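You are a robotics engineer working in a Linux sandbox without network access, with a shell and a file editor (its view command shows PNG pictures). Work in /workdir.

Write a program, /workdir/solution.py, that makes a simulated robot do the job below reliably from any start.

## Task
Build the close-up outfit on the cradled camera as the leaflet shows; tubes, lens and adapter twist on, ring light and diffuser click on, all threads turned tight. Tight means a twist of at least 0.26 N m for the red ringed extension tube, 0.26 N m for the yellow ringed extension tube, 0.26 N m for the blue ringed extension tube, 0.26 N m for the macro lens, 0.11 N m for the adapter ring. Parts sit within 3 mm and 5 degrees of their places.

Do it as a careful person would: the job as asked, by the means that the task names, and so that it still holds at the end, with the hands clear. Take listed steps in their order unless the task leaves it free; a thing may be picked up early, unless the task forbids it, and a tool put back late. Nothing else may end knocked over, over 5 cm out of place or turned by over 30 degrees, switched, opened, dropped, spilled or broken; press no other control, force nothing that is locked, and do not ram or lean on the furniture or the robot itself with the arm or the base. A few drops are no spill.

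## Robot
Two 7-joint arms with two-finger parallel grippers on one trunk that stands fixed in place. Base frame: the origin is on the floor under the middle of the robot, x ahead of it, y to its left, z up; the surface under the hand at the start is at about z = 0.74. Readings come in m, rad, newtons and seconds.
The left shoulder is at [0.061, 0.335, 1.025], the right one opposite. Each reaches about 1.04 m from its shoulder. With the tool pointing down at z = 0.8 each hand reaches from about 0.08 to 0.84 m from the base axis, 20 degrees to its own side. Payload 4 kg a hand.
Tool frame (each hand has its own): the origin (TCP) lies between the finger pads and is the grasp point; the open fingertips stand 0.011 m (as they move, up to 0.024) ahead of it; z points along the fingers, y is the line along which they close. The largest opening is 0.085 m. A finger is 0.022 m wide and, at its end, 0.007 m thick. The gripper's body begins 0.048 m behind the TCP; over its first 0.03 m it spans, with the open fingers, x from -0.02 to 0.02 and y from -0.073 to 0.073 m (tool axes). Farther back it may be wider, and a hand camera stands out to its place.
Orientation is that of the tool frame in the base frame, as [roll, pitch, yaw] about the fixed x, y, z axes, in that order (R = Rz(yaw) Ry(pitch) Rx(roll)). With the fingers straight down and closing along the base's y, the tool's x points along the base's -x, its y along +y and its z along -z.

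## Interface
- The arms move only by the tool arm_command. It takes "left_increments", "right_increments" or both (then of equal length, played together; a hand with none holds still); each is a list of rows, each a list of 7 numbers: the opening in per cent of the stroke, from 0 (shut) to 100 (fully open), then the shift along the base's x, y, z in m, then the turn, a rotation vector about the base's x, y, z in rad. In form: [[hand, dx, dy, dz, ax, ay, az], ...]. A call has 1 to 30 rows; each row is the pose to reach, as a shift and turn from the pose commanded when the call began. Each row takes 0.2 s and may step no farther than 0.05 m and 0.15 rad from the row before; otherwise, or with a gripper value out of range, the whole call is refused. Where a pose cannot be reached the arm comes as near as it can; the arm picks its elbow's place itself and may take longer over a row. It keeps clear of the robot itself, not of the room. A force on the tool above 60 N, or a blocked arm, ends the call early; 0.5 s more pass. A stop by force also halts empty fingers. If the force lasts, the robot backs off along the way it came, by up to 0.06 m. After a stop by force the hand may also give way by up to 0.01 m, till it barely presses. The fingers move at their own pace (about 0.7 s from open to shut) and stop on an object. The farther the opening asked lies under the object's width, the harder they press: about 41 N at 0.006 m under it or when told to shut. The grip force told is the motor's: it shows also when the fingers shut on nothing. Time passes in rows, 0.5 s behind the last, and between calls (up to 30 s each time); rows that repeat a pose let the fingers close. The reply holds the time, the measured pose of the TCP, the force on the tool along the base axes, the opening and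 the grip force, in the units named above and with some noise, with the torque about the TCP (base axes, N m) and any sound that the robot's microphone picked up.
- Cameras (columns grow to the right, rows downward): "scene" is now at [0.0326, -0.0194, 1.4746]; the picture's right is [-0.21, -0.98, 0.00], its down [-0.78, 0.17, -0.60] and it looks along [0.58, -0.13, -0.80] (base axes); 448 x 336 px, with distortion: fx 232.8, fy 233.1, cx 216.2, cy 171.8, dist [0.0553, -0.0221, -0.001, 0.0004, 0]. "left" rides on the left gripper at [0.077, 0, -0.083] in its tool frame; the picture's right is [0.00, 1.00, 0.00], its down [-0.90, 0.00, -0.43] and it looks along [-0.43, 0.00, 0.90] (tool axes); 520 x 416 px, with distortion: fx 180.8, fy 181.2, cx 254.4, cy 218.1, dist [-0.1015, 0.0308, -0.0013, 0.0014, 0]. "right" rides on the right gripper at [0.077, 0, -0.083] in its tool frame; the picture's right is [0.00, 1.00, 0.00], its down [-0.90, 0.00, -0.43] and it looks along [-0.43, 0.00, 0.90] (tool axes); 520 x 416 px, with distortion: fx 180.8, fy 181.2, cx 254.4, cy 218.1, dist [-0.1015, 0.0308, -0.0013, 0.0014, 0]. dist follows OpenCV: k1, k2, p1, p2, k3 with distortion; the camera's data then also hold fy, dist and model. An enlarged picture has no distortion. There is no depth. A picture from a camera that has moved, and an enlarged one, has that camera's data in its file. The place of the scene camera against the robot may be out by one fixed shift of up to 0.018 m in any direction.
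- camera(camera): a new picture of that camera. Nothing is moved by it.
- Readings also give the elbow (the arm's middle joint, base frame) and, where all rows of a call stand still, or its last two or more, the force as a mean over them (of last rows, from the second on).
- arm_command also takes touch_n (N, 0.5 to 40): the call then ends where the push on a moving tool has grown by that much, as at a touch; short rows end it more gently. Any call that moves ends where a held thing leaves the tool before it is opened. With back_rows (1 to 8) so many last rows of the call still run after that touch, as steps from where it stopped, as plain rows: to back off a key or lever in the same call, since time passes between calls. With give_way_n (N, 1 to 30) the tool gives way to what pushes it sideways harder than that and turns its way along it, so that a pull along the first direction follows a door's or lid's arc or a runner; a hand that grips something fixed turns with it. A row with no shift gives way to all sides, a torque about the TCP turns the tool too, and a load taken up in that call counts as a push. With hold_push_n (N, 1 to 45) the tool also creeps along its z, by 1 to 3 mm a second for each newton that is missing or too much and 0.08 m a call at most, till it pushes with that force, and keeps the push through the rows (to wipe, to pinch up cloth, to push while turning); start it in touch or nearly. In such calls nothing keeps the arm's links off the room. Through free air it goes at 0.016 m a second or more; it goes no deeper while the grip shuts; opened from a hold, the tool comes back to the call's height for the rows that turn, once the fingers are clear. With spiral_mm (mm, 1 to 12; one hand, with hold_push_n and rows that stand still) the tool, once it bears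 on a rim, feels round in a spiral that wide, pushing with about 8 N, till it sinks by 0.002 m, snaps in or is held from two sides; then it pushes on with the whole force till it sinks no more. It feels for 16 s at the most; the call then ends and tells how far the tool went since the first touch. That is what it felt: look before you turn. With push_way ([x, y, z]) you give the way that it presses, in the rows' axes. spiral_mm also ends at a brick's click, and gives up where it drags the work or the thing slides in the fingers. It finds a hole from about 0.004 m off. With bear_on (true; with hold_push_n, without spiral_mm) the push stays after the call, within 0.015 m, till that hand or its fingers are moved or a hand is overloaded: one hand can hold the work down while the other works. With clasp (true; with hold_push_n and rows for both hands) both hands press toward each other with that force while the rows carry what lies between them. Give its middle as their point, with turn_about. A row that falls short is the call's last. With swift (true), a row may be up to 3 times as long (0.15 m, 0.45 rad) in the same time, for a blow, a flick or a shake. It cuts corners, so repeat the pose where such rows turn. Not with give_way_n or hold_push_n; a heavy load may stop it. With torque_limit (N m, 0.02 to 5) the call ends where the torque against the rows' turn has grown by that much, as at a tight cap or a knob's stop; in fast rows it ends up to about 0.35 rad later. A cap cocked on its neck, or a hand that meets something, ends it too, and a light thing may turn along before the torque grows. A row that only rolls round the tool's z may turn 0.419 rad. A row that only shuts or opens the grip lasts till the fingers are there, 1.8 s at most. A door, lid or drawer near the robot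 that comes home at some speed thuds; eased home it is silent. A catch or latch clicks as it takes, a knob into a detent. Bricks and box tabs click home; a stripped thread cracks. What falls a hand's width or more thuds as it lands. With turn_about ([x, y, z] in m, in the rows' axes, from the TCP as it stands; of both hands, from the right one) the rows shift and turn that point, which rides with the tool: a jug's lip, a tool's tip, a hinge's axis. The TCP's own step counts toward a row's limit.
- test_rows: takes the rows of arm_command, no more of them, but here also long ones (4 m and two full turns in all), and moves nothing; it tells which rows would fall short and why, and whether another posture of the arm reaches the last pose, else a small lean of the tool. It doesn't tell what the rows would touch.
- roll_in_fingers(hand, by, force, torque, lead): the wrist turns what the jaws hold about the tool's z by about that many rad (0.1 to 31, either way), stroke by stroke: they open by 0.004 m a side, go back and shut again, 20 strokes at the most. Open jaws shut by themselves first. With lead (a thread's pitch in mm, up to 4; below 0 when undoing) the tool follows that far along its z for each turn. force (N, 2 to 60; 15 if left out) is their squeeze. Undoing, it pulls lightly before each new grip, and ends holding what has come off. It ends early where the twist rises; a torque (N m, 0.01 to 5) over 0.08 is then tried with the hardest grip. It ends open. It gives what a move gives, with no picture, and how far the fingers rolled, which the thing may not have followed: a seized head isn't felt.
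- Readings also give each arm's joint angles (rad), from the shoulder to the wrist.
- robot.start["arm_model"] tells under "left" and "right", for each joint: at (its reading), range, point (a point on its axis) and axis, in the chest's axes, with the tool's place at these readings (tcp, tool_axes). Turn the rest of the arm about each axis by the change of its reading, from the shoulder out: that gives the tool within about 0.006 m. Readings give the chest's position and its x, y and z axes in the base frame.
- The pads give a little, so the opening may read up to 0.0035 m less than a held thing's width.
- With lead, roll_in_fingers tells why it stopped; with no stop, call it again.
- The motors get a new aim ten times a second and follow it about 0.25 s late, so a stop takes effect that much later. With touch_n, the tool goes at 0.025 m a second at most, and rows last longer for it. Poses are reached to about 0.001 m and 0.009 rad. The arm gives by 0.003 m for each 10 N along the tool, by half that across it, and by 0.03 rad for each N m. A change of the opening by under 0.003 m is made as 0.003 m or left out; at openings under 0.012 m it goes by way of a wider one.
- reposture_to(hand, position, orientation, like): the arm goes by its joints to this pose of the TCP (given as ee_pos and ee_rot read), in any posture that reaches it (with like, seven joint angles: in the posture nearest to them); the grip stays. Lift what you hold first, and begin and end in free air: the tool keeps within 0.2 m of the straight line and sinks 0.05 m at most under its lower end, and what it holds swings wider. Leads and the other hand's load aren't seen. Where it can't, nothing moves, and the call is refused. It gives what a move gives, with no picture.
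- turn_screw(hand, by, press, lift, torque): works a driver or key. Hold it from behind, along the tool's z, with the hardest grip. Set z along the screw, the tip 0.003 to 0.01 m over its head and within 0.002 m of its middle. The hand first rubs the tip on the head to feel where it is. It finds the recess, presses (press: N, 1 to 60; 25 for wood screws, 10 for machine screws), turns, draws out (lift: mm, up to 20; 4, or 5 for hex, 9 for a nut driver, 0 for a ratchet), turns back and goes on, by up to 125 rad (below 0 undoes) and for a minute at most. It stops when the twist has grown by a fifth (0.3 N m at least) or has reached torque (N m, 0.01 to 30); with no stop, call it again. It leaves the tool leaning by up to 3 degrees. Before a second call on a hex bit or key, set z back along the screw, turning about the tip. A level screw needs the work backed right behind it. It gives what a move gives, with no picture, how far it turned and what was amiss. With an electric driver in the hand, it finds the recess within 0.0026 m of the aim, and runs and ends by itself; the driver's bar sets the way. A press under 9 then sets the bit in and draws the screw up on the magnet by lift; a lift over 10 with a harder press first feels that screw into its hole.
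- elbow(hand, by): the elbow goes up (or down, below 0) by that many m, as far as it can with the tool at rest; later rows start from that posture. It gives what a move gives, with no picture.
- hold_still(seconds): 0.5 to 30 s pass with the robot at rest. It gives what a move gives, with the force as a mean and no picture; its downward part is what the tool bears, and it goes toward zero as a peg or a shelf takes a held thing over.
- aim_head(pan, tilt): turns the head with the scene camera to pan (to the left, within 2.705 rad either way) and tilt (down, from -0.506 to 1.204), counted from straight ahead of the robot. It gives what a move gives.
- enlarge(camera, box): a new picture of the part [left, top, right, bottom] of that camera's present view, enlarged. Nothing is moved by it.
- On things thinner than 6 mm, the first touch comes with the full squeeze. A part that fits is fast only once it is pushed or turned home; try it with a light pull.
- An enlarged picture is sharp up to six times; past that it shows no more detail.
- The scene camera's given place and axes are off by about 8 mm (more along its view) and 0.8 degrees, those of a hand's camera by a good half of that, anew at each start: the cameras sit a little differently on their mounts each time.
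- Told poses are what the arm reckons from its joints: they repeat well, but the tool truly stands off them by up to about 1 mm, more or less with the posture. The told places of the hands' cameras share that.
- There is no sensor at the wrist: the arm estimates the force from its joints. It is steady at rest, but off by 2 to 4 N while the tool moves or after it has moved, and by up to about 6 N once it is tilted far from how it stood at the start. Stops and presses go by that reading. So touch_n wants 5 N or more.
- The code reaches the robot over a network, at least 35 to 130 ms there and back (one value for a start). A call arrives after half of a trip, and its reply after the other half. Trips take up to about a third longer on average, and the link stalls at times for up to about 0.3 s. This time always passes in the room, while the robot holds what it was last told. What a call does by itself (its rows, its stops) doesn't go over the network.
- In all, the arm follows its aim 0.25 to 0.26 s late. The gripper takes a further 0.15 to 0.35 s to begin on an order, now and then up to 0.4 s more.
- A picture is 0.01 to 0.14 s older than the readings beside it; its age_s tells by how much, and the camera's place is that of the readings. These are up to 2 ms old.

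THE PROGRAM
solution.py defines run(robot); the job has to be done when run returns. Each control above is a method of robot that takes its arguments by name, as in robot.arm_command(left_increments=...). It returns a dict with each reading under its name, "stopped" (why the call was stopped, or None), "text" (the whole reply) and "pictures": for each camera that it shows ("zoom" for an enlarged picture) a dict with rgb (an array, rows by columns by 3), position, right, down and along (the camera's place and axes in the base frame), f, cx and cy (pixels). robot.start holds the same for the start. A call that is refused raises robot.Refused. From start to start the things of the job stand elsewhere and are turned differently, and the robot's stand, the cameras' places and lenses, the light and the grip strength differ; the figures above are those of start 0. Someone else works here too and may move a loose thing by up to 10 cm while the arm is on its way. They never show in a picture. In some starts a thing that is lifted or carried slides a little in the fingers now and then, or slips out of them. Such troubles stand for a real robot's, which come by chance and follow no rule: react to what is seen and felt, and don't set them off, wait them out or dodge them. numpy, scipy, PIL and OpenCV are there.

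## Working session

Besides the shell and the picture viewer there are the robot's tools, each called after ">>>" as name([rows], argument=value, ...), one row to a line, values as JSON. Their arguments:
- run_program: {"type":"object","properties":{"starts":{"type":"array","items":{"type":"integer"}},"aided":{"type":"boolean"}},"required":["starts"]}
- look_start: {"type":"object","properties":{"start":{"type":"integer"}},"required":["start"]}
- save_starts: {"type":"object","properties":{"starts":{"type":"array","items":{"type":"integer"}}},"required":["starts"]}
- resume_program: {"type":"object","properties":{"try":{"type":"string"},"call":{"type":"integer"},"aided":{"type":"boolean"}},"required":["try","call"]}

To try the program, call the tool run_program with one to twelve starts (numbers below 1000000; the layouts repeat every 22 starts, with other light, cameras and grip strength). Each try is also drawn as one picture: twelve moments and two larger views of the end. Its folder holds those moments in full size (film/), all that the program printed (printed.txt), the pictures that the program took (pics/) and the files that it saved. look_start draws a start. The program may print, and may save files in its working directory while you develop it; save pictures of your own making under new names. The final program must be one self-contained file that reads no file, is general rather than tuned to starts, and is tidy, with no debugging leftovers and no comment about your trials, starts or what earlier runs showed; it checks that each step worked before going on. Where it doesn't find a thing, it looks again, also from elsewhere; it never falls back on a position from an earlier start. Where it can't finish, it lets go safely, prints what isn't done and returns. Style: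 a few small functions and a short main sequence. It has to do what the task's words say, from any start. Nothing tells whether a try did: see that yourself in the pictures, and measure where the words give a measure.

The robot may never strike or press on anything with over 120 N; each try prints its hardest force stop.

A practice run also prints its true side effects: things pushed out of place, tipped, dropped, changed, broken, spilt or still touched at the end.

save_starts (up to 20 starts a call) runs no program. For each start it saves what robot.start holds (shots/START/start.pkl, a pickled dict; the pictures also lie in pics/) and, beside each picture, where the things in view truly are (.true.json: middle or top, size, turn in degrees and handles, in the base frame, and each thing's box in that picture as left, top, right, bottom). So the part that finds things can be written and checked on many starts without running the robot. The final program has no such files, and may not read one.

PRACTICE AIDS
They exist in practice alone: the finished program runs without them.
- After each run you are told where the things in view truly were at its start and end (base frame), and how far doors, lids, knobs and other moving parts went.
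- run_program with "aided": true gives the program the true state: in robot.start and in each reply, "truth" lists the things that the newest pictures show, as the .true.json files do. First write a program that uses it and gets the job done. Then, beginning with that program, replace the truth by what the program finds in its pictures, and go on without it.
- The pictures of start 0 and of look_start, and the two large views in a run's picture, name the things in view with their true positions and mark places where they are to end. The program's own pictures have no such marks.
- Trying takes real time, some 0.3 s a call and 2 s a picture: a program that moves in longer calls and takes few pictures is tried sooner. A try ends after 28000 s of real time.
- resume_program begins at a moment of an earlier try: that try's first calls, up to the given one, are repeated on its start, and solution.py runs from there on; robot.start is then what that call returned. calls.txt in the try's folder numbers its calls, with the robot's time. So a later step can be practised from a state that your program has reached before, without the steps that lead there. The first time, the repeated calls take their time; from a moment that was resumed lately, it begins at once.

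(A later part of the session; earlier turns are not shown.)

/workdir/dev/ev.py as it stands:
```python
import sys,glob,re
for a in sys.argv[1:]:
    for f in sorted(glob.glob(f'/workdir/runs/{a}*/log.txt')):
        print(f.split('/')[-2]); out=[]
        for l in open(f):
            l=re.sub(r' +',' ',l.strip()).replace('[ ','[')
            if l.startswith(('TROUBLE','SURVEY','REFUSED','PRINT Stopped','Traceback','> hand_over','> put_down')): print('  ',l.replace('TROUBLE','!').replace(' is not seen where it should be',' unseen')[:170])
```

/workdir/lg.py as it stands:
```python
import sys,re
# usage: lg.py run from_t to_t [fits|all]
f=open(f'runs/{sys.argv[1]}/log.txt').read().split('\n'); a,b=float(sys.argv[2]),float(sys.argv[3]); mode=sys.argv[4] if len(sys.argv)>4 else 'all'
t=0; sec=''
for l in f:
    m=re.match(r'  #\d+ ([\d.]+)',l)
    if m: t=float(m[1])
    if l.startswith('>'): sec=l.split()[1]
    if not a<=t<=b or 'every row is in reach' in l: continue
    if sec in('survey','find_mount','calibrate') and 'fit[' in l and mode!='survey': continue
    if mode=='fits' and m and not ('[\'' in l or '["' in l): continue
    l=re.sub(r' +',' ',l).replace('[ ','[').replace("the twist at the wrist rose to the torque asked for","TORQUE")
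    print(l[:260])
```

>>> run_program(starts=[8,10,11,12,13,14,15,17,18,19,20,21], aided=true)

```text
start 8: the program ran to its end; ended at 755 s after 355 calls; force stops 0; side effects: none; picture: runs/026_start8/film.png
truly, at the start (base frame, m): red ringed extension tube middle [0.598, 0.193, 0.768], turned -48.0 degrees; yellow ringed extension tube middle [0.776, 0.167, 0.76], turned -92.0 degrees; blue ringed extension tube middle [0.715, 0.05, 0.757], turned -90.0 degrees; macro lens middle [0.582, -0.123, 0.778], turned -27.0 degrees; adapter ring middle [0.695, -0.04, 0.758], turned -90.0 degrees; ring light middle [0.74, -0.221, 0.756], turned -91.0 degrees; diffuser ring middle [0.777, -0.08, 0.756], turned -90.0 degrees; blue plug middle [0.549, 0.46, 0.746], turned -90.0 degrees; cradled camera body middle [0.597, -0.015, 0.774], turned -90.0 degrees; red plug middle [0.549, 0.5, 0.746], turned -90.0 degrees; close-up work board middle [0.665, -0.015, 0.755], turned -90.0 degrees; blue lead middle [0.72, 0.46, 0.743]
truly, at the end (base frame, m): red ringed extension tube middle [0.59, -0.019, 0.807], turned -156.0 degrees; yellow ringed extension tube middle [0.59, -0.019, 0.835], turned -154.0 degrees; blue ringed extension tube middle [0.59, -0.019, 0.852], turned -149.0 degrees; macro lens middle [0.59, -0.019, 0.886], turned -95.0 degrees; adapter ring middle [0.59, -0.019, 0.922], turned -91.0 degrees; ring light middle [0.59, -0.019, 0.933], turned -86.0 degrees; diffuser ring middle [0.59, -0.019, 0.944], turned -89.0 degrees; white plug middle [0.55, -0.48, 0.745], turned -90.0 degrees; cradled camera body middle [0.597, -0.015, 0.774], turned -91.0 degrees; green plug middle [0.547, -0.514, 0.746], turned -90.0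 degrees; red plug middle [0.549, 0.5, 0.746], turned -90.0 degrees; blue plug middle [0.549, 0.46, 0.746], turned -90.0 degrees; yellow plug middle [0.539, -0.551, 0.747], turned -90.0 degrees
end t 755.1 troubles 9

start 10: the program ran to its end; ended at 1042 s after 494 calls; force stops 0; side effects: none; picture: runs/026_start10/film.png
truly, at the start (base frame, m): red ringed extension tube middle [0.579, 0.19, 0.768], turned -98.0 degrees; yellow ringed extension tube middle [0.709, 0.239, 0.76], turned 50.0 degrees; blue ringed extension tube middle [0.666, 0.116, 0.757], turned -93.0 degrees; macro lens middle [0.489, 0.206, 0.778], turned 101.0 degrees; adapter ring middle [0.645, 0.01, 0.758], turned -90.0 degrees; ring light middle [0.691, -0.165, 0.756], turned -85.0 degrees; diffuser ring middle [0.727, -0.03, 0.756], turned -90.0 degrees; cradled camera body middle [0.547, 0.035, 0.774], turned -90.0 degrees; close-up work board middle [0.615, 0.035, 0.755], turned -90.0 degrees; white plug middle [0.5, -0.43, 0.745], turned -90.0 degrees; green plug middle [0.497, -0.464, 0.746], turned -90.0 degrees; blue plug middle [0.499, 0.51, 0.746], turned -90.0 degrees; white lead middle [0.67, -0.43, 0.743]; yellow plug middle [0.489, -0.501, 0.747], turned -90.0 degrees; green lead middle [0.67, -0.465, 0.743]; red plug middle [0.499, 0.55, 0.746], turned -90.0 degrees
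truly, at the end (base frame, m): red ringed extension tube middle [0.54, 0.032, 0.807], turned -157.0 degrees; yellow ringed extension tube middle [0.54, 0.032, 0.835], turned -13.0 degrees; blue ringed extension tube middle [0.54, 0.032, 0.852], turned 143.0 degrees; macro lens middle [0.54, 0.032, 0.886], turned 39.0 degrees; adapter ring middle [0.54, 0.032, 0.922], turned -91.0 degrees; ring light middle [0.54, 0.032, 0.933], turned -85.0 degrees; diffuser ring middle [0.54, 0.032, 0.944], turned -125.0 degrees; white plug middle [0.5, -0.43, 0.745], turned -90.0 degrees; green plug middle [0.497, -0.464, 0.746], turned -90.0 degrees; red plug middle [0.499, 0.55, 0.746], turned -90.0 degrees; blue plug middle [0.499, 0.51, 0.746], turned -90.0 degrees; yellow plug middle [0.489, -0.501, 0.747], turned -90.0 degrees; cradled camera body middle [0.547, 0.035, 0.774], turned -91.0 degrees; white lead middle [0.67, -0.43, 0.743]
end t 1041.8 troubles 12

start 11: the program ran to its end; ended at 795 s after 394 calls; force stops 0; side effects: none; picture: runs/026_start11/film.png
truly, at the start (base frame, m): red ringed extension tube middle [0.61, 0.177, 0.76], turned -77.0 degrees; yellow ringed extension tube middle [0.625, 0.09, 0.76], turned -3.0 degrees; blue ringed extension tube middle [0.678, 0.01, 0.757], turned 85.0 degrees; macro lens middle [0.437, -0.212, 0.775], turned 59.0 degrees; adapter ring middle [0.645, -0.09, 0.758], turned -90.0 degrees; ring light middle [0.665, -0.26, 0.756], turned 122.0 degrees; diffuser ring middle [0.727, -0.13, 0.756], turned -90.0 degrees; cradled camera body middle [0.547, -0.065, 0.774], turned -90.0 degrees; close-up work board middle [0.615, -0.065, 0.755], turned -90.0 degrees; blue plug middle [0.5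, 0.41, 0.746], turned -90.0 degrees
truly, at the end (base frame, m): red ringed extension tube middle [0.541, -0.069, 0.807], turned -139.0 degrees; yellow ringed extension tube middle [0.541, -0.069, 0.835], turned -48.0 degrees; blue ringed extension tube middle [0.541, -0.069, 0.852], turned 25.0 degrees; macro lens middle [0.541, -0.069, 0.886], turned -5.0 degrees; adapter ring middle [0.541, -0.069, 0.922], turned -97.0 degrees; ring light middle [0.541, -0.069, 0.933], turned 111.0 degrees; diffuser ring middle [0.541, -0.069, 0.944], turned -90.0 degrees; cradled camera body middle [0.548, -0.065, 0.774], turned -90.0 degrees; close-up work board middle [0.615, -0.065, 0.755], turned -90.0 degrees; red plug middle [0.5, 0.45, 0.746], turned -90.0 degrees; white plug middle [0.5, -0.53, 0.745], turned -90.0 degrees; blue plug middle [0.5, 0.41, 0.746], turned -90.0 degrees; green plug middle [0.497, -0.564, 0.746], turned -90.0 degrees
end t 795.4 troubles 8

start 12: the program ran to its end; ended at 505 s after 222 calls; force stops 0; side effects: none; picture: runs/026_start12/film.png
truly, at the start (base frame, m): red ringed extension tube middle [0.501, 0.086, 0.768], turned -127.0 degrees; yellow ringed extension tube middle [0.64, 0.073, 0.76], turned 159.0 degrees; blue ringed extension tube middle [0.729, -0.067, 0.757], turned -48.0 degrees; macro lens middle [0.556, -0.305, 0.778], turned 121.0 degrees; adapter ring middle [0.645, -0.14, 0.758], turned -90.0 degrees; ring light middle [0.692, -0.298, 0.756], turned 30.0 degrees; diffuser ring middle [0.727, -0.18, 0.756], turned -90.0 degrees; cradled camera body middle [0.547, -0.115, 0.774], turned -90.0 degrees; close-up work board middle [0.615, -0.115, 0.755], turned -90.0 degrees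; blue plug middle [0.499, 0.36, 0.746], turned -90.0 degrees; white plug middle [0.5, -0.58, 0.745], turned -90.0 degrees; red plug middle [0.499, 0.4, 0.746], turned -90.0 degrees
truly, at the end (base frame, m): red ringed extension tube middle [0.54, -0.118, 0.807], turned 171.0 degrees; yellow ringed extension tube middle [0.54, -0.118, 0.835], turned 96.0 degrees; blue ringed extension tube middle [0.54, -0.118, 0.852], turned -110.0 degrees; macro lens middle [0.54, -0.118, 0.886], turned 59.0 degrees; adapter ring middle [0.54, -0.118, 0.922], turned -89.0 degrees; ring light middle [0.54, -0.118, 0.933], turned 28.0 degrees; diffuser ring middle [0.54, -0.118, 0.944], turned -89.0 degrees; cradled camera body middle [0.547, -0.114, 0.774], turned -91.0 degrees; close-up work board middle [0.615, -0.115, 0.755], turned -90.0 degrees; red plug middle [0.499, 0.4, 0.746], turned -90.0 degrees; blue plug middle [0.499, 0.36, 0.746], turned -90.0 degrees
end t 505.2 troubles 0

start 13: the program ran to its end; ended at 847 s after 398 calls; force stops 0; side effects: none; picture: runs/026_start13/film.png
truly, at the start (base frame, m): red ringed extension tube middle [0.629, 0.127, 0.768], turned -110.0 degrees; yellow ringed extension tube middle [0.721, 0.207, 0.758], turned 81.0 degrees; blue ringed extension tube middle [0.737, 0.109, 0.757], turned -160.0 degrees; macro lens middle [0.508, -0.155, 0.778], turned -62.0 degrees; adapter ring middle [0.696, 0.022, 0.758], turned -76.0 degrees; ring light middle [0.686, -0.232, 0.755], turned 95.0 degrees; diffuser ring middle [0.755, -0.084, 0.756], turned 10.0 degrees; cradled camera body middle [0.597, -0.015, 0.774], turned -90.0 degrees; close-up work board middle [0.665, -0.015, 0.755], turned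 -90.0 degrees
truly, at the end (base frame, m): red ringed extension tube middle [0.59, -0.019, 0.807], turned -162.0 degrees; yellow ringed extension tube middle [0.59, -0.019, 0.835], turned 4.0 degrees; blue ringed extension tube middle [0.59, -0.019, 0.852], turned 137.0 degrees; macro lens middle [0.59, -0.019, 0.886], turned -6.0 degrees; adapter ring middle [0.59, -0.019, 0.922], turned -77.0 degrees; ring light middle [0.59, -0.019, 0.933], turned 95.0 degrees; diffuser ring middle [0.59, -0.019, 0.944], turned 8.0 degrees; white plug middle [0.55, -0.48, 0.745], turned -90.0 degrees; cradled camera body middle [0.597, -0.015, 0.774], turned -91.0 degrees; green plug middle [0.547, -0.514, 0.746], turned -90.0 degrees; red plug middle [0.55, 0.5, 0.746], turned -90.0 degrees; blue plug middle [0.55, 0.46, 0.746], turned -90.0 degrees; yellow plug middle [0.539, -0.551, 0.747], turned -90.0 degrees
end t 847.0 troubles 9

start 14: the program ran to its end; ended at 1134 s after 571 calls; force stops 0; side effects: none; picture: runs/026_start14/film.png
truly, at the start (base frame, m): red ringed extension tube middle [0.52, 0.156, 0.768], turned -56.0 degrees; yellow ringed extension tube middle [0.66, 0.19, 0.76], turned 90.0 degrees; blue ringed extension tube middle [0.696, 0.07, 0.757], turned -22.0 degrees; macro lens middle [0.492, -0.202, 0.778], turned 19.0 degrees; adapter ring middle [0.645, -0.04, 0.758], turned -90.0 degrees; ring light middle [0.723, -0.227, 0.756], turned -151.0 degrees; diffuser ring middle [0.727, -0.08, 0.756], turned -90.0 degrees; cradled camera body middle [0.547, -0.015, 0.774], turned -90.0 degrees; blue plug middle [0.5, 0.46, 0.746], turned -90.0 degrees; close-up work board middle [0.615, -0.015, 0.755], turned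 -90.0 degrees; red plug middle [0.5, 0.5, 0.746], turned -90.0 degrees; blue lead middle [0.67, 0.46, 0.743]; white plug middle [0.5, -0.48, 0.745], turned -90.0 degrees
truly, at the end (base frame, m): red ringed extension tube middle [0.54, -0.019, 0.807], turned -118.0 degrees; yellow ringed extension tube middle [0.54, -0.019, 0.835], turned -168.0 degrees; blue ringed extension tube middle [0.54, -0.019, 0.852], turned -90.0 degrees; macro lens middle [0.54, -0.019, 0.886], turned -93.0 degrees; adapter ring middle [0.54, -0.019, 0.922], turned -90.0 degrees; ring light middle [0.54, -0.019, 0.933], turned -151.0 degrees; diffuser ring middle [0.54, -0.019, 0.944], turned 33.0 degrees; cradled camera body middle [0.547, -0.015, 0.774], turned -91.0 degrees; white plug middle [0.5, -0.48, 0.745], turned -90.0 degrees; red plug middle [0.5, 0.5, 0.746], turned -90.0 degrees; green plug middle [0.497, -0.514, 0.746], turned -90.0 degrees; blue plug middle [0.501, 0.46, 0.746], turned -91.0 degrees; close-up work board middle [0.615, -0.015, 0.755], turned -90.0 degrees; yellow plug middle [0.489, -0.551, 0.747], turned -90.0 degrees
end t 1133.8 troubles 17

start 15: the program ran to its end; ended at 925 s after 459 calls; force stops 0; side effects: none; picture: runs/026_start15/film.png
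truly, at the start (base frame, m): red ringed extension tube middle [0.504, 0.081, 0.768], turned -114.0 degrees; yellow ringed extension tube middle [0.735, 0.062, 0.76], turned -5.0 degrees; blue ringed extension tube middle [0.743, 0.154, 0.755], turned 120.0 degrees; macro lens middle [0.476, -0.262, 0.778], turned 23.0 degrees; adapter ring middle [0.736, -0.02, 0.758], turned 94.0 degrees; ring light middle [0.664, -0.27, 0.756], turned -148.0 degrees; diffuser ring middle [0.727, -0.13, 0.756], turned -90.0 degrees; cradled camera body middle [0.547, -0.065, 0.774], turned -90.0 degrees; blue plug middle [0.499, 0.41, 0.746], turned -90.0 degrees; red plug middle [0.499, 0.45, 0.746], turned -90.0 degrees; close-up work board middle [0.615, -0.065, 0.755], turned -90.0 degrees; blue lead middle [0.67, 0.41, 0.743]; red lead middle [0.67, 0.45, 0.743]
truly, at the end (base frame, m): red ringed extension tube middle [0.54, -0.069, 0.807], turned -169.0 degrees; yellow ringed extension tube middle [0.54, -0.069, 0.835], turned -66.0 degrees; blue ringed extension tube middle [0.54, -0.069, 0.852], turned -34.0 degrees; macro lens middle [0.54, -0.069, 0.886], turned 87.0 degrees; adapter ring middle [0.54, -0.069, 0.922], turned 94.0 degrees; ring light middle [0.54, -0.069, 0.933], turned -148.0 degrees; diffuser ring middle [0.54, -0.069, 0.944], turned -87.0 degrees; cradled camera body middle [0.547, -0.065, 0.774], turned -91.0 degrees; close-up work board middle [0.615, -0.065, 0.755], turned -90.0 degrees; red plug middle [0.499, 0.45, 0.746], turned -90.0 degrees; white plug middle [0.5, -0.53, 0.745], turned -90.0 degrees; blue plug middle [0.499, 0.41, 0.746], turned -90.0 degrees; green plug middle [0.497, -0.564, 0.746], turned -90.0 degrees
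end t 925.2 troubles 11

start 17: the program ran to its end; ended at 693 s after 343 calls; force stops 0; side effects: none; picture: runs/026_start17/film.png
truly, at the start (base frame, m): red ringed extension tube middle [0.571, 0.114, 0.768], turned -173.0 degrees; yellow ringed extension tube middle [0.759, 0.02, 0.76], turned -7.0 degrees; blue ringed extension tube middle [0.714, 0.127, 0.757], turned 146.0 degrees; macro lens middle [0.489, -0.243, 0.774], turned -32.0 degrees; adapter ring middle [0.645, -0.04, 0.758], turned -90.0 degrees; ring light middle [0.672, -0.192, 0.756], turned -12.0 degrees; diffuser ring middle [0.727, -0.08, 0.756], turned -90.0 degrees; cradled camera body middle [0.547, -0.015, 0.774], turned -90.0 degrees; white plug middle [0.5, -0.48, 0.745], turned -90.0 degrees; close-up work board middle [0.615, -0.015, 0.755], turned -90.0 degrees; green plug middle [0.497, -0.514, 0.746], turned -90.0 degrees; white lead middle [0.67, -0.48, 0.743]; yellow plug middle [0.489, -0.551, 0.747], turned -90.0 degrees; green lead middle [0.67, -0.515, 0.743]; blue plug middle [0.499, 0.46, 0.746], turned -90.0 degrees
truly, at the end (base frame, m): red ringed extension tube middle [0.54, -0.018, 0.807], turned 121.0 degrees; yellow ringed extension tube middle [0.54, -0.018, 0.835], turned -74.0 degrees; blue ringed extension tube middle [0.54, -0.018, 0.852], turned 79.0 degrees; macro lens middle [0.54, -0.018, 0.886], turned -97.0 degrees; adapter ring middle [0.54, -0.018, 0.922], turned -76.0 degrees; ring light middle [0.54, -0.018, 0.933], turned -14.0 degrees; diffuser ring middle [0.54, -0.018, 0.944], turned -91.0 degrees; cradled camera body middle [0.547, -0.014, 0.774], turned -91.0 degrees; white plug middle [0.5, -0.48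, 0.745], turned -90.0 degrees; red plug middle [0.499, 0.5, 0.746], turned -90.0 degrees; blue plug middle [0.499, 0.46, 0.746], turned -90.0 degrees; green plug middle [0.497, -0.514, 0.746], turned -90.0 degrees; close-up work board middle [0.615, -0.015, 0.755], turned -90.0 degrees; yellow plug middle [0.489, -0.551, 0.747], turned -90.0 degrees
end t 693.1 troubles 10

start 18: the program ran to its end; ended at 998 s after 448 calls; force stops 0; side effects: none; picture: runs/026_start18/film.png
truly, at the start (base frame, m): red ringed extension tube middle [0.469, 0.113, 0.768], turned 1.0 degrees; yellow ringed extension tube middle [0.626, 0.126, 0.76], turned -179.0 degrees; blue ringed extension tube middle [0.736, -0.001, 0.757], turned -93.0 degrees; macro lens middle [0.479, -0.308, 0.77], turned 34.0 degrees; adapter ring middle [0.651, -0.023, 0.758], turned -56.0 degrees; ring light middle [0.646, -0.281, 0.755], turned 140.0 degrees; diffuser ring middle [0.727, -0.13, 0.756], turned -90.0 degrees; cradled camera body middle [0.547, -0.065, 0.774], turned -90.0 degrees; close-up work board middle [0.615, -0.065, 0.755], turned -90.0 degrees; blue plug middle [0.5, 0.41, 0.746], turned -90.0 degrees; blue lead middle [0.67, 0.41, 0.743]; red plug middle [0.5, 0.45, 0.746], turned -90.0 degrees; red lead middle [0.67, 0.45, 0.743]
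truly, at the end (base frame, m): red ringed extension tube middle [0.54, -0.069, 0.807], turned -68.0 degrees; yellow ringed extension tube middle [0.54, -0.069, 0.835], turned 55.0 degrees; blue ringed extension tube middle [0.54, -0.069, 0.852], turned -39.0 degrees; macro lens middle [0.54, -0.069, 0.886], turned -27.0 degrees; adapter ring middle [0.54, -0.069, 0.922], turned -56.0 degrees; ring light middle [0.54, -0.069, 0.933], turned 141.0 degrees; diffuser ring middle [0.54, -0.069, 0.944], turned -90.0 degrees; cradled camera body middle [0.547, -0.065, 0.774], turned -90.0 degrees; close-up work board middle [0.615, -0.065, 0.755], turned -90.0 degrees; red plug middle [0.5, 0.45, 0.746], turned -90.0 degrees; white plug middle [0.5, -0.53, 0.745], turned -90.0 degrees; blue plug middle [0.5, 0.41, 0.746], turned -90.0 degrees; green plug middle [0.497, -0.564, 0.746], turned -90.0 degrees
end t 997.8 troubles 12

start 19: the program ran to its end; ended at 809 s after 410 calls; force stops 0; side effects: none; picture: runs/026_start19/film.png
truly, at the start (base frame, m): red ringed extension tube middle [0.478, 0.154, 0.767], turned -170.0 degrees; yellow ringed extension tube middle [0.739, 0.013, 0.76], turned -49.0 degrees; blue ringed extension tube middle [0.759, 0.12, 0.757], turned -84.0 degrees; macro lens middle [0.499, -0.223, 0.778], turned 5.0 degrees; adapter ring middle [0.645, -0.09, 0.758], turned -90.0 degrees; ring light middle [0.648, -0.248, 0.756], turned 73.0 degrees; diffuser ring middle [0.727, -0.13, 0.756], turned -90.0 degrees; cradled camera body middle [0.547, -0.065, 0.774], turned -90.0 degrees; close-up work board middle [0.615, -0.065, 0.755], turned -90.0 degrees; blue plug middle [0.499, 0.41, 0.746], turned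 -90.0 degrees
truly, at the end (base frame, m): red ringed extension tube middle [0.54, -0.069, 0.807], turned -104.0 degrees; yellow ringed extension tube middle [0.54, -0.069, 0.835], turned -106.0 degrees; blue ringed extension tube middle [0.54, -0.069, 0.852], turned -147.0 degrees; macro lens middle [0.54, -0.069, 0.886], turned -67.0 degrees; adapter ring middle [0.54, -0.069, 0.922], turned -95.0 degrees; ring light middle [0.54, -0.069, 0.933], turned 73.0 degrees; diffuser ring middle [0.54, -0.069, 0.944], turned -97.0 degrees; cradled camera body middle [0.547, -0.065, 0.774], turned -91.0 degrees; close-up work board middle [0.615, -0.065, 0.755], turned -90.0 degrees; red plug middle [0.499, 0.45, 0.746], turned -90.0 degrees; white plug middle [0.5, -0.53, 0.745], turned -90.0 degrees; blue plug middle [0.499, 0.41, 0.746], turned -90.0 degrees; green plug middle [0.497, -0.564, 0.746], turned -90.0 degrees
end t 809.1 troubles 11

start 20: the program ran to its end; ended at 783 s after 367 calls; force stops 0; side effects: none; picture: runs/026_start20/film.png
truly, at the start (base frame, m): red ringed extension tube middle [0.551, 0.211, 0.765], turned -5.0 degrees; yellow ringed extension tube middle [0.65, 0.161, 0.76], turned -33.0 degrees; blue ringed extension tube middle [0.757, 0.114, 0.757], turned -168.0 degrees; macro lens middle [0.456, -0.137, 0.778], turned 86.0 degrees; adapter ring middle [0.708, 0.029, 0.758], turned -26.0 degrees; ring light middle [0.657, -0.224, 0.756], turned 1.0 degrees; diffuser ring middle [0.727, -0.08, 0.756], turned -90.0 degrees; cradled camera body middle [0.547, -0.015, 0.774], turned -90.0 degrees; close-up work board middle [0.615, -0.015, 0.755], turned -90.0 degrees
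truly, at the end (base frame, m): red ringed extension tube middle [0.54, -0.019, 0.807], turned -65.0 degrees; yellow ringed extension tube middle [0.54, -0.019, 0.835], turned -108.0 degrees; blue ringed extension tube middle [0.54, -0.019, 0.852], turned 141.0 degrees; macro lens middle [0.54, -0.019, 0.886], turned 25.0 degrees; adapter ring middle [0.54, -0.019, 0.922], turned -31.0 degrees; ring light middle [0.54, -0.019, 0.933], turned 1.0 degrees; diffuser ring middle [0.54, -0.019, 0.944], turned -91.0 degrees; cradled camera body middle [0.547, -0.015, 0.774], turned -91.0 degrees; white plug middle [0.5, -0.48, 0.745], turned -90.0 degrees; red plug middle [0.499, 0.5, 0.746], turned -90.0 degrees; blue plug middle [0.499, 0.46, 0.746], turned -90.0 degrees; green plug middle [0.497, -0.514, 0.746], turned -90.0 degrees; close-up work board middle [0.615, -0.015, 0.755], turned -90.0 degrees; yellow plug middle [0.489, -0.551, 0.747], turned -90.0 degrees
end t 782.9 troubles 8

start 21: the program ran to its end; ended at 752 s after 364 calls; force stops 0; side effects: none; picture: runs/026_start21/film.png
truly, at the start (base frame, m): red ringed extension tube middle [0.541, 0.078, 0.768], turned 0.0 degrees; yellow ringed extension tube middle [0.638, 0.061, 0.76], turned 94.0 degrees; blue ringed extension tube middle [0.731, -0.297, 0.757], turned -66.0 degrees; macro lens middle [0.463, 0.039, 0.778], turned -178.0 degrees; adapter ring middle [0.645, -0.14, 0.758], turned -90.0 degrees; ring light middle [0.628, -0.315, 0.756], turned 166.0 degrees; diffuser ring middle [0.727, -0.18, 0.756], turned -90.0 degrees; cradled camera body middle [0.547, -0.115, 0.774], turned -90.0 degrees; close-up work board middle [0.615, -0.115, 0.755],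 turned -90.0 degrees; blue plug middle [0.499, 0.36, 0.746], turned -90.0 degrees; blue lead middle [0.67, 0.36, 0.743]; red plug middle [0.499, 0.4, 0.746], turned -90.0 degrees; red lead middle [0.67, 0.4, 0.743]; white plug middle [0.5, -0.58, 0.745], turned -90.0 degrees
truly, at the end (base frame, m): red ringed extension tube middle [0.54, -0.12, 0.807], turned -53.0 degrees; yellow ringed extension tube middle [0.54, -0.12, 0.835], turned -118.0 degrees; blue ringed extension tube middle [0.54, -0.12, 0.852], turned -127.0 degrees; macro lens middle [0.54, -0.12, 0.886], turned 120.0 degrees; adapter ring middle [0.54, -0.12, 0.922], turned -80.0 degrees; ring light middle [0.54, -0.12, 0.933], turned 166.0 degrees; diffuser ring middle [0.54, -0.12, 0.944], turned -93.0 degrees; cradled camera body middle [0.547, -0.116, 0.774], turned -91.0 degrees; close-up work board middle [0.615, -0.115, 0.755], turned -90.0 degrees; red plug middle [0.499, 0.4, 0.746], turned -90.0 degrees; blue plug middle [0.499, 0.36, 0.746], turned -90.0 degrees
end t 751.5 troubles 10
```

```bash
cd /workdir; python3 dev/ev.py 026 | grep -v "inspect the .* unseen" | sed 's/put_on test drop/drop/' | cut -c1-120
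```

```text
026_start10
   SURVEY red tube true [0.0387 0.1584 -0.0237] 0 err [1. 1. 1.] 3
   ! drop t=118.0 #52
   SURVEY red tube true [-0.0603 -0.0956 -0.0167] 90 err [3. 1. 1.] 89
   > put_down t=196.3
   SURVEY red tube true [-0.0603 -0.1756 -0.0237] 0 err [1. 6. 6.] 1
   ! take the red tube is not in the fingers t=256.3 #114
   SURVEY red tube true [0.0017 -0.1646 -0.0237] 0 err [3. 5. 6.] 2
   ! drop t=489.0 #222
   SURVEY blue tube true [0.1227 0.1314 -0.0347] 180 err [-1. -1. 5.] 180
   > hand_over t=526.7
   > put_down t=554.7
   SURVEY blue tube true [-0.0603 -0.1746 -0.0347] 0 err [2. -2. 2.] 1
   ! drop t=914.4 #393
   SURVEY ring light true [0.0657 -0.0776 -0.0217] 19 err [-1. -0. 4.] 19
   ! drop t=983.8 #449
   SURVEY diffuser true [0.0857 -0.0376 -0.0237] 14 err [-1. -1. 3.] 14
026_start11
   SURVEY red tube true [0.0699 0.2456 -0.0308] 0 err [-2. -6. 2.] 0
   ! drop t=166.1 #79
   SURVEY yellow tube true [0.0569 0.0666 -0.0198] 41 err [-2. -0. 3.] 41
   > put_down t=205.1
   SURVEY yellow tube true [0.0139 -0.1504 -0.0308] 0 err [-0. 5. 5.] 1
   ! drop t=422.0 #209
   SURVEY adapter ring true [0.1169 0.0256 -0.0328] 180 err [-2. 0. 4.] 180
   > hand_over t=453.0
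   > put_down t=479.2
   SURVEY adapter ring true [-0.0601 -0.1494 -0.0328] 0 err [2. 2. 4.] 0
   ! drop t=646.5 #297
   SURVEY ring light true [0.0419 -0.0584 -0.0118] 34 err [-2. -6. 2.] 34
026_start12
026_start13
   ! drop t=79.0 #37
   SURVEY red tube true [0.0263 0.1052 -0.0233] 0 err [-0. -1. 3.] 1
   ! drop t=212.8 #104
   SURVEY yellow tube true [0.0813 0.1102 -0.0313] 180 err [-1. -0. 4.] 179
   > hand_over t=261.4
   > put_down t=288.8
   SURVEY yellow tube true [-0.0607 0.1762 -0.0313] 0 err [2. -4. 4.] 1
   ! drop t=477.1 #227
   SURVEY macro lens true [-0.0017 -0.3358 -0.0233] 90 err [0. 0. -1.] 91
   > put_down t=530.2
   SURVEY macro lens true [-0.0597 -0.1748 -0.0133] 0 err [-1. -2. -4.] 1
   ! drop t=807.6 #365
026_start14
   SURVEY red tube true [-0.0202 0.1749 -0.023 ] 0 err [-1. -6. 2.] 1
   ! take the yellow tube unseen t=149.0 #68
   SURVEY yellow tube true [0.1198 0.2089 -0.031 ] 0 err [-3. -6. 6.] 174
   ! take the yellow tube unseen t=198.0 #91
   SURVEY yellow tube true [0.1198 0.2089 -0.031 ] 0 err [-1. -5. 4.] 1
   ! drop t=272.6 #125
   SURVEY yellow tube true [0.1238 0.0799 -0.019 ] 151 err [1. -0. -4.] 157
   > hand_over t=406.1
   > put_down t=433.1
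   SURVEY yellow tube true [-0.0602 0.1749 -0.031 ] 0 err [0. -7. 3.] 1
   ! drop t=561.8 #248
   SURVEY blue tube true [0.1088 0.0599 -0.034 ] 0 err [0. 0. -2.] 3
   ! drop t=656.8 #298
   SURVEY macro lens true [-0.0562 -0.2721 -0.023 ] 90 err [1. 4. 6.] 83
   > put_down t=691.5
   SURVEY macro lens true [-0.0602 -0.1741 -0.013 ] 0 err [2. 0. 1.] 1
   ! drop t=899.4 #399
   SURVEY ring light true [0.1158 -0.1191 -0.035 ] 0 err [-1. 3. 4.] 0
   ! drop t=963.8 #450
   SURVEY diffuser true [0.1508 0.4839 -0.039 ] 180 err [-1. -0. -1.] 180
   > hand_over t=1052.9
   > put_down t=1078.6
   SURVEY diffuser true [-0.0352 -0.1491 -0.035 ] 0 err [0. 2. 3.] 1
026_start15
   SURVEY red tube true [-0.0367 0.1496 -0.0227] 0 err [1. -6. 4.] 1
   ! drop t=106.0 #52
   SURVEY red tube true [-0.0347 0.1386 -0.0227] 0 err [1. -6. 5.] 1
   ! drop t=324.3 #153
   SURVEY blue tube true [0.1253 0.0726 -0.0337] 180 err [-1. 1. 3.] 179
   > hand_over t=372.0
   > put_down t=399.5
   SURVEY blue tube true [-0.0597 0.1756 -0.0337] 0 err [2. -0. -2.] 5
   ! drop t=527.2 #244
   SURVEY macro lens true [-0.0177 -0.1614 -0.0147] 90 err [2. -1. -1.] 90
   > put_down t=565.3
   SURVEY macro lens true [-0.0607 -0.1764 -0.0127] 0 err [3. 1. 0.] 1
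   ! drop t=774.9 #345
   SURVEY ring light true [0.0373 -0.0584 -0.0117] 35 err [-0. -6. 1.] 35
   ! drop t=883.6 #425
026_start17
   SURVEY red tube true [0.0306 0.1326 -0.0233] 0 err [2. -3. 5.] 0
   ! drop t=98.3 #46
   SURVEY red tube true [0.0256 0.1196 -0.0233] 0 err [1. -1. 2.] 1
   ! put_on stopped in row 7 (right hand): the held thing left the tool; the commanded pose is now the measured one t=19
   SURVEY yellow tube true [0.1196 0.0216 -0.0243] 22 err [1. 0. -0.] 22
   ! drop t=294.1 #146
   SURVEY blue tube true [0.1736 0.1446 -0.0343] 0 err [-2. -1. 5.] 0
   ! drop t=570.4 #251
   SURVEY ring light true [0.1026 -0.1444 -0.0353] 0 err [-2. 3. 4.] 1
   ! drop t=637.2 #302
   SURVEY diffuser true [0.1316 -0.0124 -0.0353] 0 err [-1. 1. 5.] 0
026_start18
   SURVEY red tube true [-0.0708 0.1811 -0.0231] 0 err [4. -3. 4.] 1
   ! drop t=109.7 #52
   SURVEY red tube true [-0.0548 0.1351 -0.0231] 0 err [3. -4. 6.] 1
   ! drop t=234.7 #108
   ! drop t=315.9 #152
   SURVEY blue tube true [0.1002 0.0721 -0.0211] 150 err [2. -2. -15.] 17
   ! take the blue tube unseen t=433.7 #196
   SURVEY blue tube true [0.1002 0.0721 -0.0211] 150 err [2. -1. -10.] 153
   > hand_over t=558.9
   > put_down t=587.1
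   SURVEY blue tube true [-0.0598 -0.1249 -0.0341] 0 err [1. 7. 5.] 2
   ! take the macro lens unseen t=688.0 #303
   SURVEY macro lens true [-0.1348 -0.2999 -0.0211] 0 err [1. 4. -3.] 4
   ! drop t=925.4 #407
   SURVEY diffuser true [0.1262 -0.0129 -0.0351] 0 err [-1. 2. 5.] 0
026_start19
   SURVEY red tube true [-0.0615 0.2236 -0.024 ] 22 err [-0. -3. -0.] 22
   ! drop t=99.2 #52
   SURVEY red tube true [-0.1505 0.1776 -0.031 ] 180 err [1. -2. 2.] 179
   > hand_over t=137.3
   > put_down t=165.5
   SURVEY red tube true [-0.0595 0.1746 -0.023 ] 0 err [-0. -4. 1.] 0
   ! drop t=295.4 #145
   SURVEY yellow tube true [0.1635 0.0666 -0.031 ] 0 err [-2. -1. -1.] 0
   ! drop t=485.6 #242
   SURVEY macro lens true [-0.0395 -0.1504 -0.013 ] 0 err [0. -1. -3.] 1
   ! drop t=700.3 #320
   SURVEY ring light true [0.0755 -0.1354 -0.035 ] 0 err [-1. 1. 2.] 1
   ! drop t=760.7 #370
   SURVEY diffuser true [0.1615 -0.0324 -0.035 ] 0 err [-2. 1. 2.] 1
026_start20
   ! drop t=141.0 #67
   SURVEY yellow tube true [0.0921 0.1518 -0.0302] 0 err [-3. 3. 5.] 0
   ! drop t=361.6 #164
   SURVEY blue tube true [0.2161 0.1318 -0.0332] 0 err [-0. 1. -2.] 1
   ! drop t=546.5 #250
   SURVEY adapter ring true [0.1051 0.0308 -0.0322] 0 err [-1. 1. 3.] 1
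   ! drop t=734.2 #328
   SURVEY diffuser true [0.1061 -0.0032 -0.0342] 0 err [1. 1. -1.] 2
026_start21
   ! drop t=93.8 #43
   > put_down t=95.8
   ! put_down the arm fell short t=98.2 #46
   > put_down t=99.0
   SURVEY red tube true [-0.0575 -0.1967 -0.0226] 0 err [1. 4. 5.] 0
   ! drop t=198.0 #99
   SURVEY yellow tube true [0.0755 0.1523 -0.0306] 180 err [-2. -2. 4.] 179
   > hand_over t=233.9
   > put_down t=261.2
   SURVEY yellow tube true [0.0655 0.1743 -0.0306] 0 err [-3. -3. 5.] 3
   ! take the yellow tube unseen t=304.4 #154
   SURVEY yellow tube true [0.0025 0.1303 -0.0306] 0 err [-1. -5. 3.] 1
   ! drop t=550.0 #264
   SURVEY adapter ring true [0.0785 -0.0147 -0.0326] 0 err [-1. -2. -0.] 1
026_start8
   ! drop t=77.1 #37
   SURVEY red tube true [-0.0082 0.0993 -0.0164] 90 err [1. 3. -1.] 84
   > put_down t=119.6
   SURVEY red tube true [-0.0602 0.1743 -0.0234] 0 err [2. -4. 3.] 0
   ! take the yellow tube unseen t=283.2 #131
   SURVEY yellow tube true [0.1008 0.1373 -0.0314] 0 err [1. 0. -0.] 2
   ! drop t=444.6 #210
   SURVEY macro lens true [-0.0042 -0.1037 -0.0134] 0 err [3. -4. -5.] 10
   ! drop t=669.1 #288
   SURVEY ring light true [0.0858 -0.1147 -0.0354] 0 err [0. 4. 5.] 0
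```

```bash
cd /workdir; python3 lg.py 026_start21 90 106 | cut -c1-330; echo; python3 lg.py 026_start14 140 150 | cut -c1-220;  python3 lg.py 026_start14 186 199 | cut -c1-220; python3 lg.py 026_start14 154 190 survey | grep "yellow" | awk '{ split($0,a,"q="); split(a[2],b," "); split(b[2],c,"="); if (b[1]*c[2]>0.3) print substr($0,1,170) }'; echo; python3 lg.py 026_start18 425 434 | cut -c1-220; echo;  python3 lg.py 026_start10 250 257 | cut -c1-220
```

```text
 #40 90.1 R arm_1 [0.541 0.0766 0.7845 0.0016 0.002 -0.002 ] F=[1.7, 0.9, 1.0] w=0.054 q=[0.6 1. -0.3 1.1 0.3 1.1 -0.9] 
 #41 91.9 R arm_6 {'touch_n': 20} [0.5411 0.0768 0.8142 0.0016 -0. -0.002 ] F=[0.4, 0.2, -1.1] w=0.054 q=[0.6 1. -0.3 1. 0.3 1.1 -0.9] 
> put_on t=91.9 red tube
 #43 93.8 R arm_7 [0.5383 -0.1198 0.8427 0.0006 0.002 -0.002 ] F=[2.0, -0.3, -0.2] w=0.0665 q=[0.2 0.7 -0.4 1.5 0.3 0.9 -0.7] 
TROUBLE put_on test drop t=93.8 #43
PRINT test drop
> empty_hands t=93.8
 #44 95.8 R arm_1 [0.5387 -0.104 0.8496 0.0407 -0.0066 0.0091] F=[0.9, 18.1, 5.8] w=0.0132 q=[0.2 0.7 -0.4 1.5 0.3 0.9 -0.6] 
> put_down t=95.8
 #46 98.2 R arm_8 [0.4794 -0.3095 0.7971 -0.0475 0.0002 0.1872] F=[-4.0, -0.8, 24.8] w=0.0079 q=[-0.2 0.7 -0.4 1.9 0.4 0.7 -0.3] 
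TROUBLE put_down the arm fell short t=98.2 #46
PRINT the arm fell short; trying again
> empty_hands t=98.2
 #47 99.0 R arm_1 [0.4796 -0.3094 0.7971 -0.0475 0.0002 0.1872] F=[-3.7, -0.8, 24.3] w=0.0079 q=[-0.2 0.7 -0.4 1.9 0.4 0.6 -0.3] 
> put_down t=99.0
 #49 100.6 R arm_5 [0.4782 -0.2937 0.7956 -0.0039 0.0013 0.196 ] F=[-6.7, -0.9, 32.0] w=0.0084 q=[-0.2 0.7 -0.4 1.9 0.4 0.6 -0.3] 
 #50 101.7 R arm_8 {'touch_n': 6} [0.4778 -0.2935 0.7958 -0.0014 0.0048 0.197 ] F=[-1.0, 0.5, 2.6] w=0.0084 q=[-0.2 0.7 -0.4 1.9 0.4 0.6 -0.3] ["stopped in row 3 (right hand): the force on the tool changed by as much as was asked; the commanded pose now lies o
 #51 102.9 R arm_1 [0.4778 -0.2934 0.7948 0.0065 0.0013 0.197 ] F=[1.0, 0.6, 0.6] w=0.0264 q=[-0.2 0.7 -0.4 1.9 0.4 0.6 -0.3] 
 #52 103.8 R arm_2 [0.4775 -0.2941 0.8455 0.0069 -0.0007 0.197 ] F=[2.1, -0.4, 0.3] w=0.0264 q=[-0.2 0.6 -0.5 1.9 0.3 0.8 -0.2] 
> inspect t=103.8 red tube

 #60 143.2 R arm_14 [0.5403 -0.019 0.882 -0.0031 -0.0017 0.503 ] F=[-1.3, 0.0, 2.9] w=0.0848 q=[0.4 0.8 -0.4 1.3 0.3 1.1 -0.3] 
 fit[25] red tube [0.5411 -0.0179 0.8288] ax=[-0.01 -0.01 1. ] 1deg d=[0.9 1. -5.2] q=0.61 m=1.00 err=[1.2 1.3 1.3] tilt=0
> take t=143.2 yellow tube
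 #63 145.8 R arm_7 [0.6843 0.1378 0.8495 0.1591 -0.2522 0.5974] F=[-1.5, 1.7, 1.5] w=0.0848 q=[0.6 1.2 -0.3 0.6 0.4 1.1 -0.2] 
 fit[26] yellow tube [0.6617 0.1896 0.7742] ax=[-0.01 -0.01 1. ] 1deg d=[4.7 4.7 0.6] q=0.65 m=1.00 err=[1.9 -0.4 1.7] tilt=0
 fit[26] yellow tube [0.6563 0.1851 0.743 ] ax=[-0.44 -0.12 -0.89] 153deg d=[-1.1 0.3 -5.6] q=0.23 m=0.69 err=[1.7 -3.5 -5.8] tilt=0
 #66 148.2 R arm_4 [0.6587 0.1884 0.8506 0.1666 -0.2459 0.5835] F=[0.4, -1.1, 2.3] w=0.076 q=[0.7 1.2 -0.3 0.5 0.4 1.2 -0.2] 
 #67 149.0 R arm_1 [0.6601 0.1883 0.8115 0.1689 -0.254 0.5918] F=[-1.0, 0.4, 2.2] w=0.076 q=[0.7 1.2 -0.3 0.6 0.4 1.1 -0.3] 
 fit[27] yellow tube [0.6639 0.1928 0.7784] ax=[-0.1 -0.1 0.99] 8deg d=[2.2 3.2 4.2] q=0.19 m=0.32 err=[5.1 4. 6. ] tilt=0
TROUBLE take the yellow tube is not seen where it should be t=149.0 #68
PRINT the yellow tube is not seen where it should be
> empty_hands t=149.0
 #86 194.6 R arm_12 [0.6219 0.2042 0.8527 0.1074 -0.247 0.0862] F=[-2.1, -0.1, 1.8] w=0.0848 q=[0.8 1.2 -0.2 0.5 0.3 1.2 -0.8] 
 fit[39] yellow tube [0.6691 0.1903 0.7496] ax=[0.31 -0.01 -0.95] 162deg d=[11.8 5.3 -3.8] q=0.22 m=0.31 err=[5.3 0.4 1.5] tilt=0
 fit[39] yellow tube [0.6603 0.1901 0.7732] ax=[-0. -0.01 1. ] 0deg d=[4.3 7.3 -5.1] q=0.73 m=0.57 err=[0.3 0.2 0.7] tilt=0
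 #89 197.2 R arm_5 [0.658 0.1889 0.8491 0.1115 -0.2709 0.3958] F=[-0.1, -1.2, 1.4] w=0.076 q=[0.7 1.2 -0.2 0.4 0.3 1.2 -0.4] 
 #90 198.0 R arm_1 [0.6576 0.1894 0.811 0.115 -0.2782 0.3939] F=[1.5, 1.2, 2.3] w=0.076 q=[0.7 1.2 -0.2 0.5 0.3 1.1 -0.5] 
 fit[40] yellow tube [0.6638 0.1928 0.7774] ax=[-0.1 -0.03 0.99] 6deg d=[3.5 2.7 4.2] q=0.17 m=0.41 err=[5. 3.2 5. ] tilt=0
TROUBLE take the yellow tube is not seen where it should be t=198.0 #91
PRINT the yellow tube is not seen where it should be
> empty_hands t=198.0
 fit[29] yellow tube [0.493 -0.2241 0.7538] ax=[0.01 -0.04 -1. ] 178deg d=[32.8 -65.3 4.8] q=0.32 m=1.00 err=[-167.1 -413.7 6.3] tilt=0
 fit[31] yellow tube [0.725 -0.2296 0.7628] ax=[-0. -0.18 0.98] 10deg d=[4.8 -70.7 -7.2] q=0.46 m=0.99 err=[65. -417.3 -9.5] tilt=0
 fit[32] yellow tube [0.6559 0.1871 0.778 ] ax=[0. 0.04 1. ] 2deg d=[-64.3 -34.1 8. ] q=0.53 m=1.00 err=[-4.1 -3.4 5.5] tilt=0
 fit[37] yellow tube [0.6568 0.1842 0.7745] ax=[-0.01 0. 1. ] 1deg d=[-63.4 163.1 4.5] q=0.53 m=1.00 err=[-3.1 -5.8 2. ] tilt=0
 fit[37] yellow tube [0.6573 0.185 0.7534] ax=[0.05 0.09 -0.99] 174deg d=[-62.9 163.8 4.4] q=0.42 m=1.00 err=[-3.3 -6.1 5.9] tilt=0
 fit[37] yellow tube [0.6557 0.1818 0.7677] ax=[-0.45 -0.89 0.02] 89deg d=[-64.5 160.7 -5.8] q=0.38 m=1.00 err=[1.3 3. 7.4] tilt=0

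 #195 433.7 R arm_14 [0.6647 -0.0217 0.8502 -0.2067 -0.0442 1.1815] F=[-1.4, -1.5, 0.5] w=0.0848 q=[0.6 1.2 -0. 0.5 0.2 1.5 0.6] 
 fit[84] blue tube [0.6414 0.0062 0.773 ] ax=[-0.09 0.42 0.9 ] 26deg d=[-0.6 1.4 9.3] q=0.25 m=1.00 err=[2.3 -1.6 -5.1] tilt=150
 fit[84] blue tube [0.6406 -0.0008 0.7569] ax=[0.07 -0.45 -0.89] 153deg d=[-1.6 -0.4 10.5] q=0.23 m=1.00 err=[-0.1 -0.7 -5.1] tilt=150
TROUBLE take the blue tube is not seen where it should be t=433.7 #196
PRINT the blue tube is not seen where it should be
> empty_hands t=433.7

 #110 251.6 R arm_4 [0.4814 -0.1418 0.8562 0.0036 0.003 -0.004 ] F=[-1.7, -0.4, 0.3] w=0.076 q=[0.4 0.6 0. 1.7 -0. 0.8 -0.4] 
 #111 252.3 R arm_1 [0.4825 -0.141 0.8229 -0.0066 -0. 0.002 ] F=[-0.9, -0.2, -0.4] w=0.076 q=[0.5 0.6 0. 1.8 -0. 0.8 -0.4] 
 fit[58] red tube [0.486 -0.1423 0.7899] ax=[-0.02 -0. 1. ] 1deg d=[4.3 -0.8 -1.4] q=0.54 m=1.00 err=[-33.6 -5.3 1.4] tilt=0
 #113 254.8 R arm_8 {'touch_n': 10} [0.4802 -0.1417 0.7861 0.0016 0.002 0.003 ] F=[-0.1, 0.5, 0.3] w=0.076 q=[0.4 0.7 0. 1.8 -0. 0.6 -0.4] 
 #114 256.3 R arm_1 [0.4812 -0.1416 0.7866 0.0016 0. 0.003 ] F=[-0.4, -0.3, 0.8] w=0.0 q=[0.4 0.7 0. 1.8 -0. 0.6 -0.4] 
TROUBLE take the red tube is not in the fingers t=256.3 #114
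PRINT the red tube is not in the fingers
> empty_hands t=256.3
```

```bash
cd /workdir; python3 lg.py 026_start12 60 420 | grep -A9 -E "^> twist" | grep -E "twist|roll" | cut -c1-420
```

```text
> twist t=104.1 red tube
 #53 121.9 R roll0 {'by': 3, 'force': 20, 'torque': 0.42, 'lead': 1} [0.5402 -0.1192 0.8228 -0.0038 0.0015 -0.888 ] F=[-0.6, -0.4, 0.4] w=0.0712 q=[0.3 0.8 -0.1 1.5 0.1 0.9 -1.4] ['fingers rolled: 1.222', 'strokes: 3', 'stopped: TORQUE']
 #54 134.2 R roll0 {'by': 3, 'force': 20, 'torque': 0.42, 'lead': 1} [0.5408 -0.1198 0.8228 -0.0009 0.0013 -1.007 ] F=[-1.9, 0.4, 0.4] w=0.07 q=[0.4 0.7 -0.1 1.5 0.1 0.9 -1.5] ['fingers rolled: 0.035', 'strokes: 2', 'stopped: TORQUE']
> twist t=162.6 yellow tube
 #80 179.8 R roll0 {'by': 3, 'force': 20, 'torque': 0.42, 'lead': 1} [0.54 -0.1193 0.853 0. -0.0047 -0.867 ] F=[-0.9, 0.3, 0.7] w=0.0708 q=[0.4 0.7 -0.1 1.5 0.1 0.9 -1.3] ['fingers rolled: 1.222', 'strokes: 3', 'stopped: TORQUE']
 #81 191.9 R roll0 {'by': 3, 'force': 20, 'torque': 0.42, 'lead': 1} [0.5402 -0.1193 0.8534 -0.0042 -0.0028 -0.852 ] F=[-0.1, 1.0, -0.2] w=0.0684 q=[0.4 0.7 -0.1 1.5 0.1 0.9 -1.3] ['fingers rolled: 0.017', 'strokes: 2', 'stopped: TORQUE']
> twist t=220.6 blue tube
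 #107 237.7 R roll0 {'by': 3, 'force': 20, 'torque': 0.42, 'lead': 1} [0.5402 -0.1186 0.8715 -0.0016 0.0038 -0.67 ] F=[-0.1, 0.1, 1.2] w=0.0684 q=[0.4 0.7 -0.1 1.5 0. 1. -1.1] ['fingers rolled: 1.047', 'strokes: 3', 'stopped: TORQUE']
 #108 249.5 R roll0 {'by': 3, 'force': 20, 'torque': 0.42, 'lead': 1} [0.5398 -0.1183 0.8719 -0.0015 0.0038 -0.677 ] F=[0.1, 0.9, 0.8] w=0.0684 q=[0.4 0.7 -0. 1.5 0. 1. -1.1] ['fingers rolled: 0.017', 'strokes: 2', 'stopped: TORQUE']
> twist t=278.4 macro lens
 #134 297.0 R roll0 {'by': 3, 'force': 20, 'torque': 0.42, 'lead': 1} [0.5392 -0.1186 0.905 0.0024 -0.0026 -0.824 ] F=[-0.8, -0.8, 0.4] w=0.0704 q=[0.4 0.6 0. 1.4 -0. 1.1 -1.2] ['fingers rolled: 1.204', 'strokes: 3', 'stopped: TORQUE']
 #135 309.3 R roll0 {'by': 3, 'force': 20, 'torque': 0.42, 'lead': 1} [0.5392 -0.1184 0.9052 0.0022 -0.0028 -0.902 ] F=[0.2, 0.2, -0.3] w=0.0708 q=[0.4 0.6 0. 1.4 -0. 1.1 -1.3] ['fingers rolled: 0.017', 'strokes: 2', 'stopped: TORQUE']
> twist t=355.1 adapter ring
 #162 416.7 R roll0 {'by': 15, 'force': 20, 'torque': 0.25, 'lead': 0.75} [0.5403 -0.1196 0.9396 0.0066 -0.0147 -1.8191] F=[-0.3, -0.4, -0.3] w=0.0716 q=[0.7 0.6 0.4 1.4 -0.2 1.2 -2. ] ['fingers rolled: 12.252', 'strokes: 6', 'stopped: TORQUE']
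```

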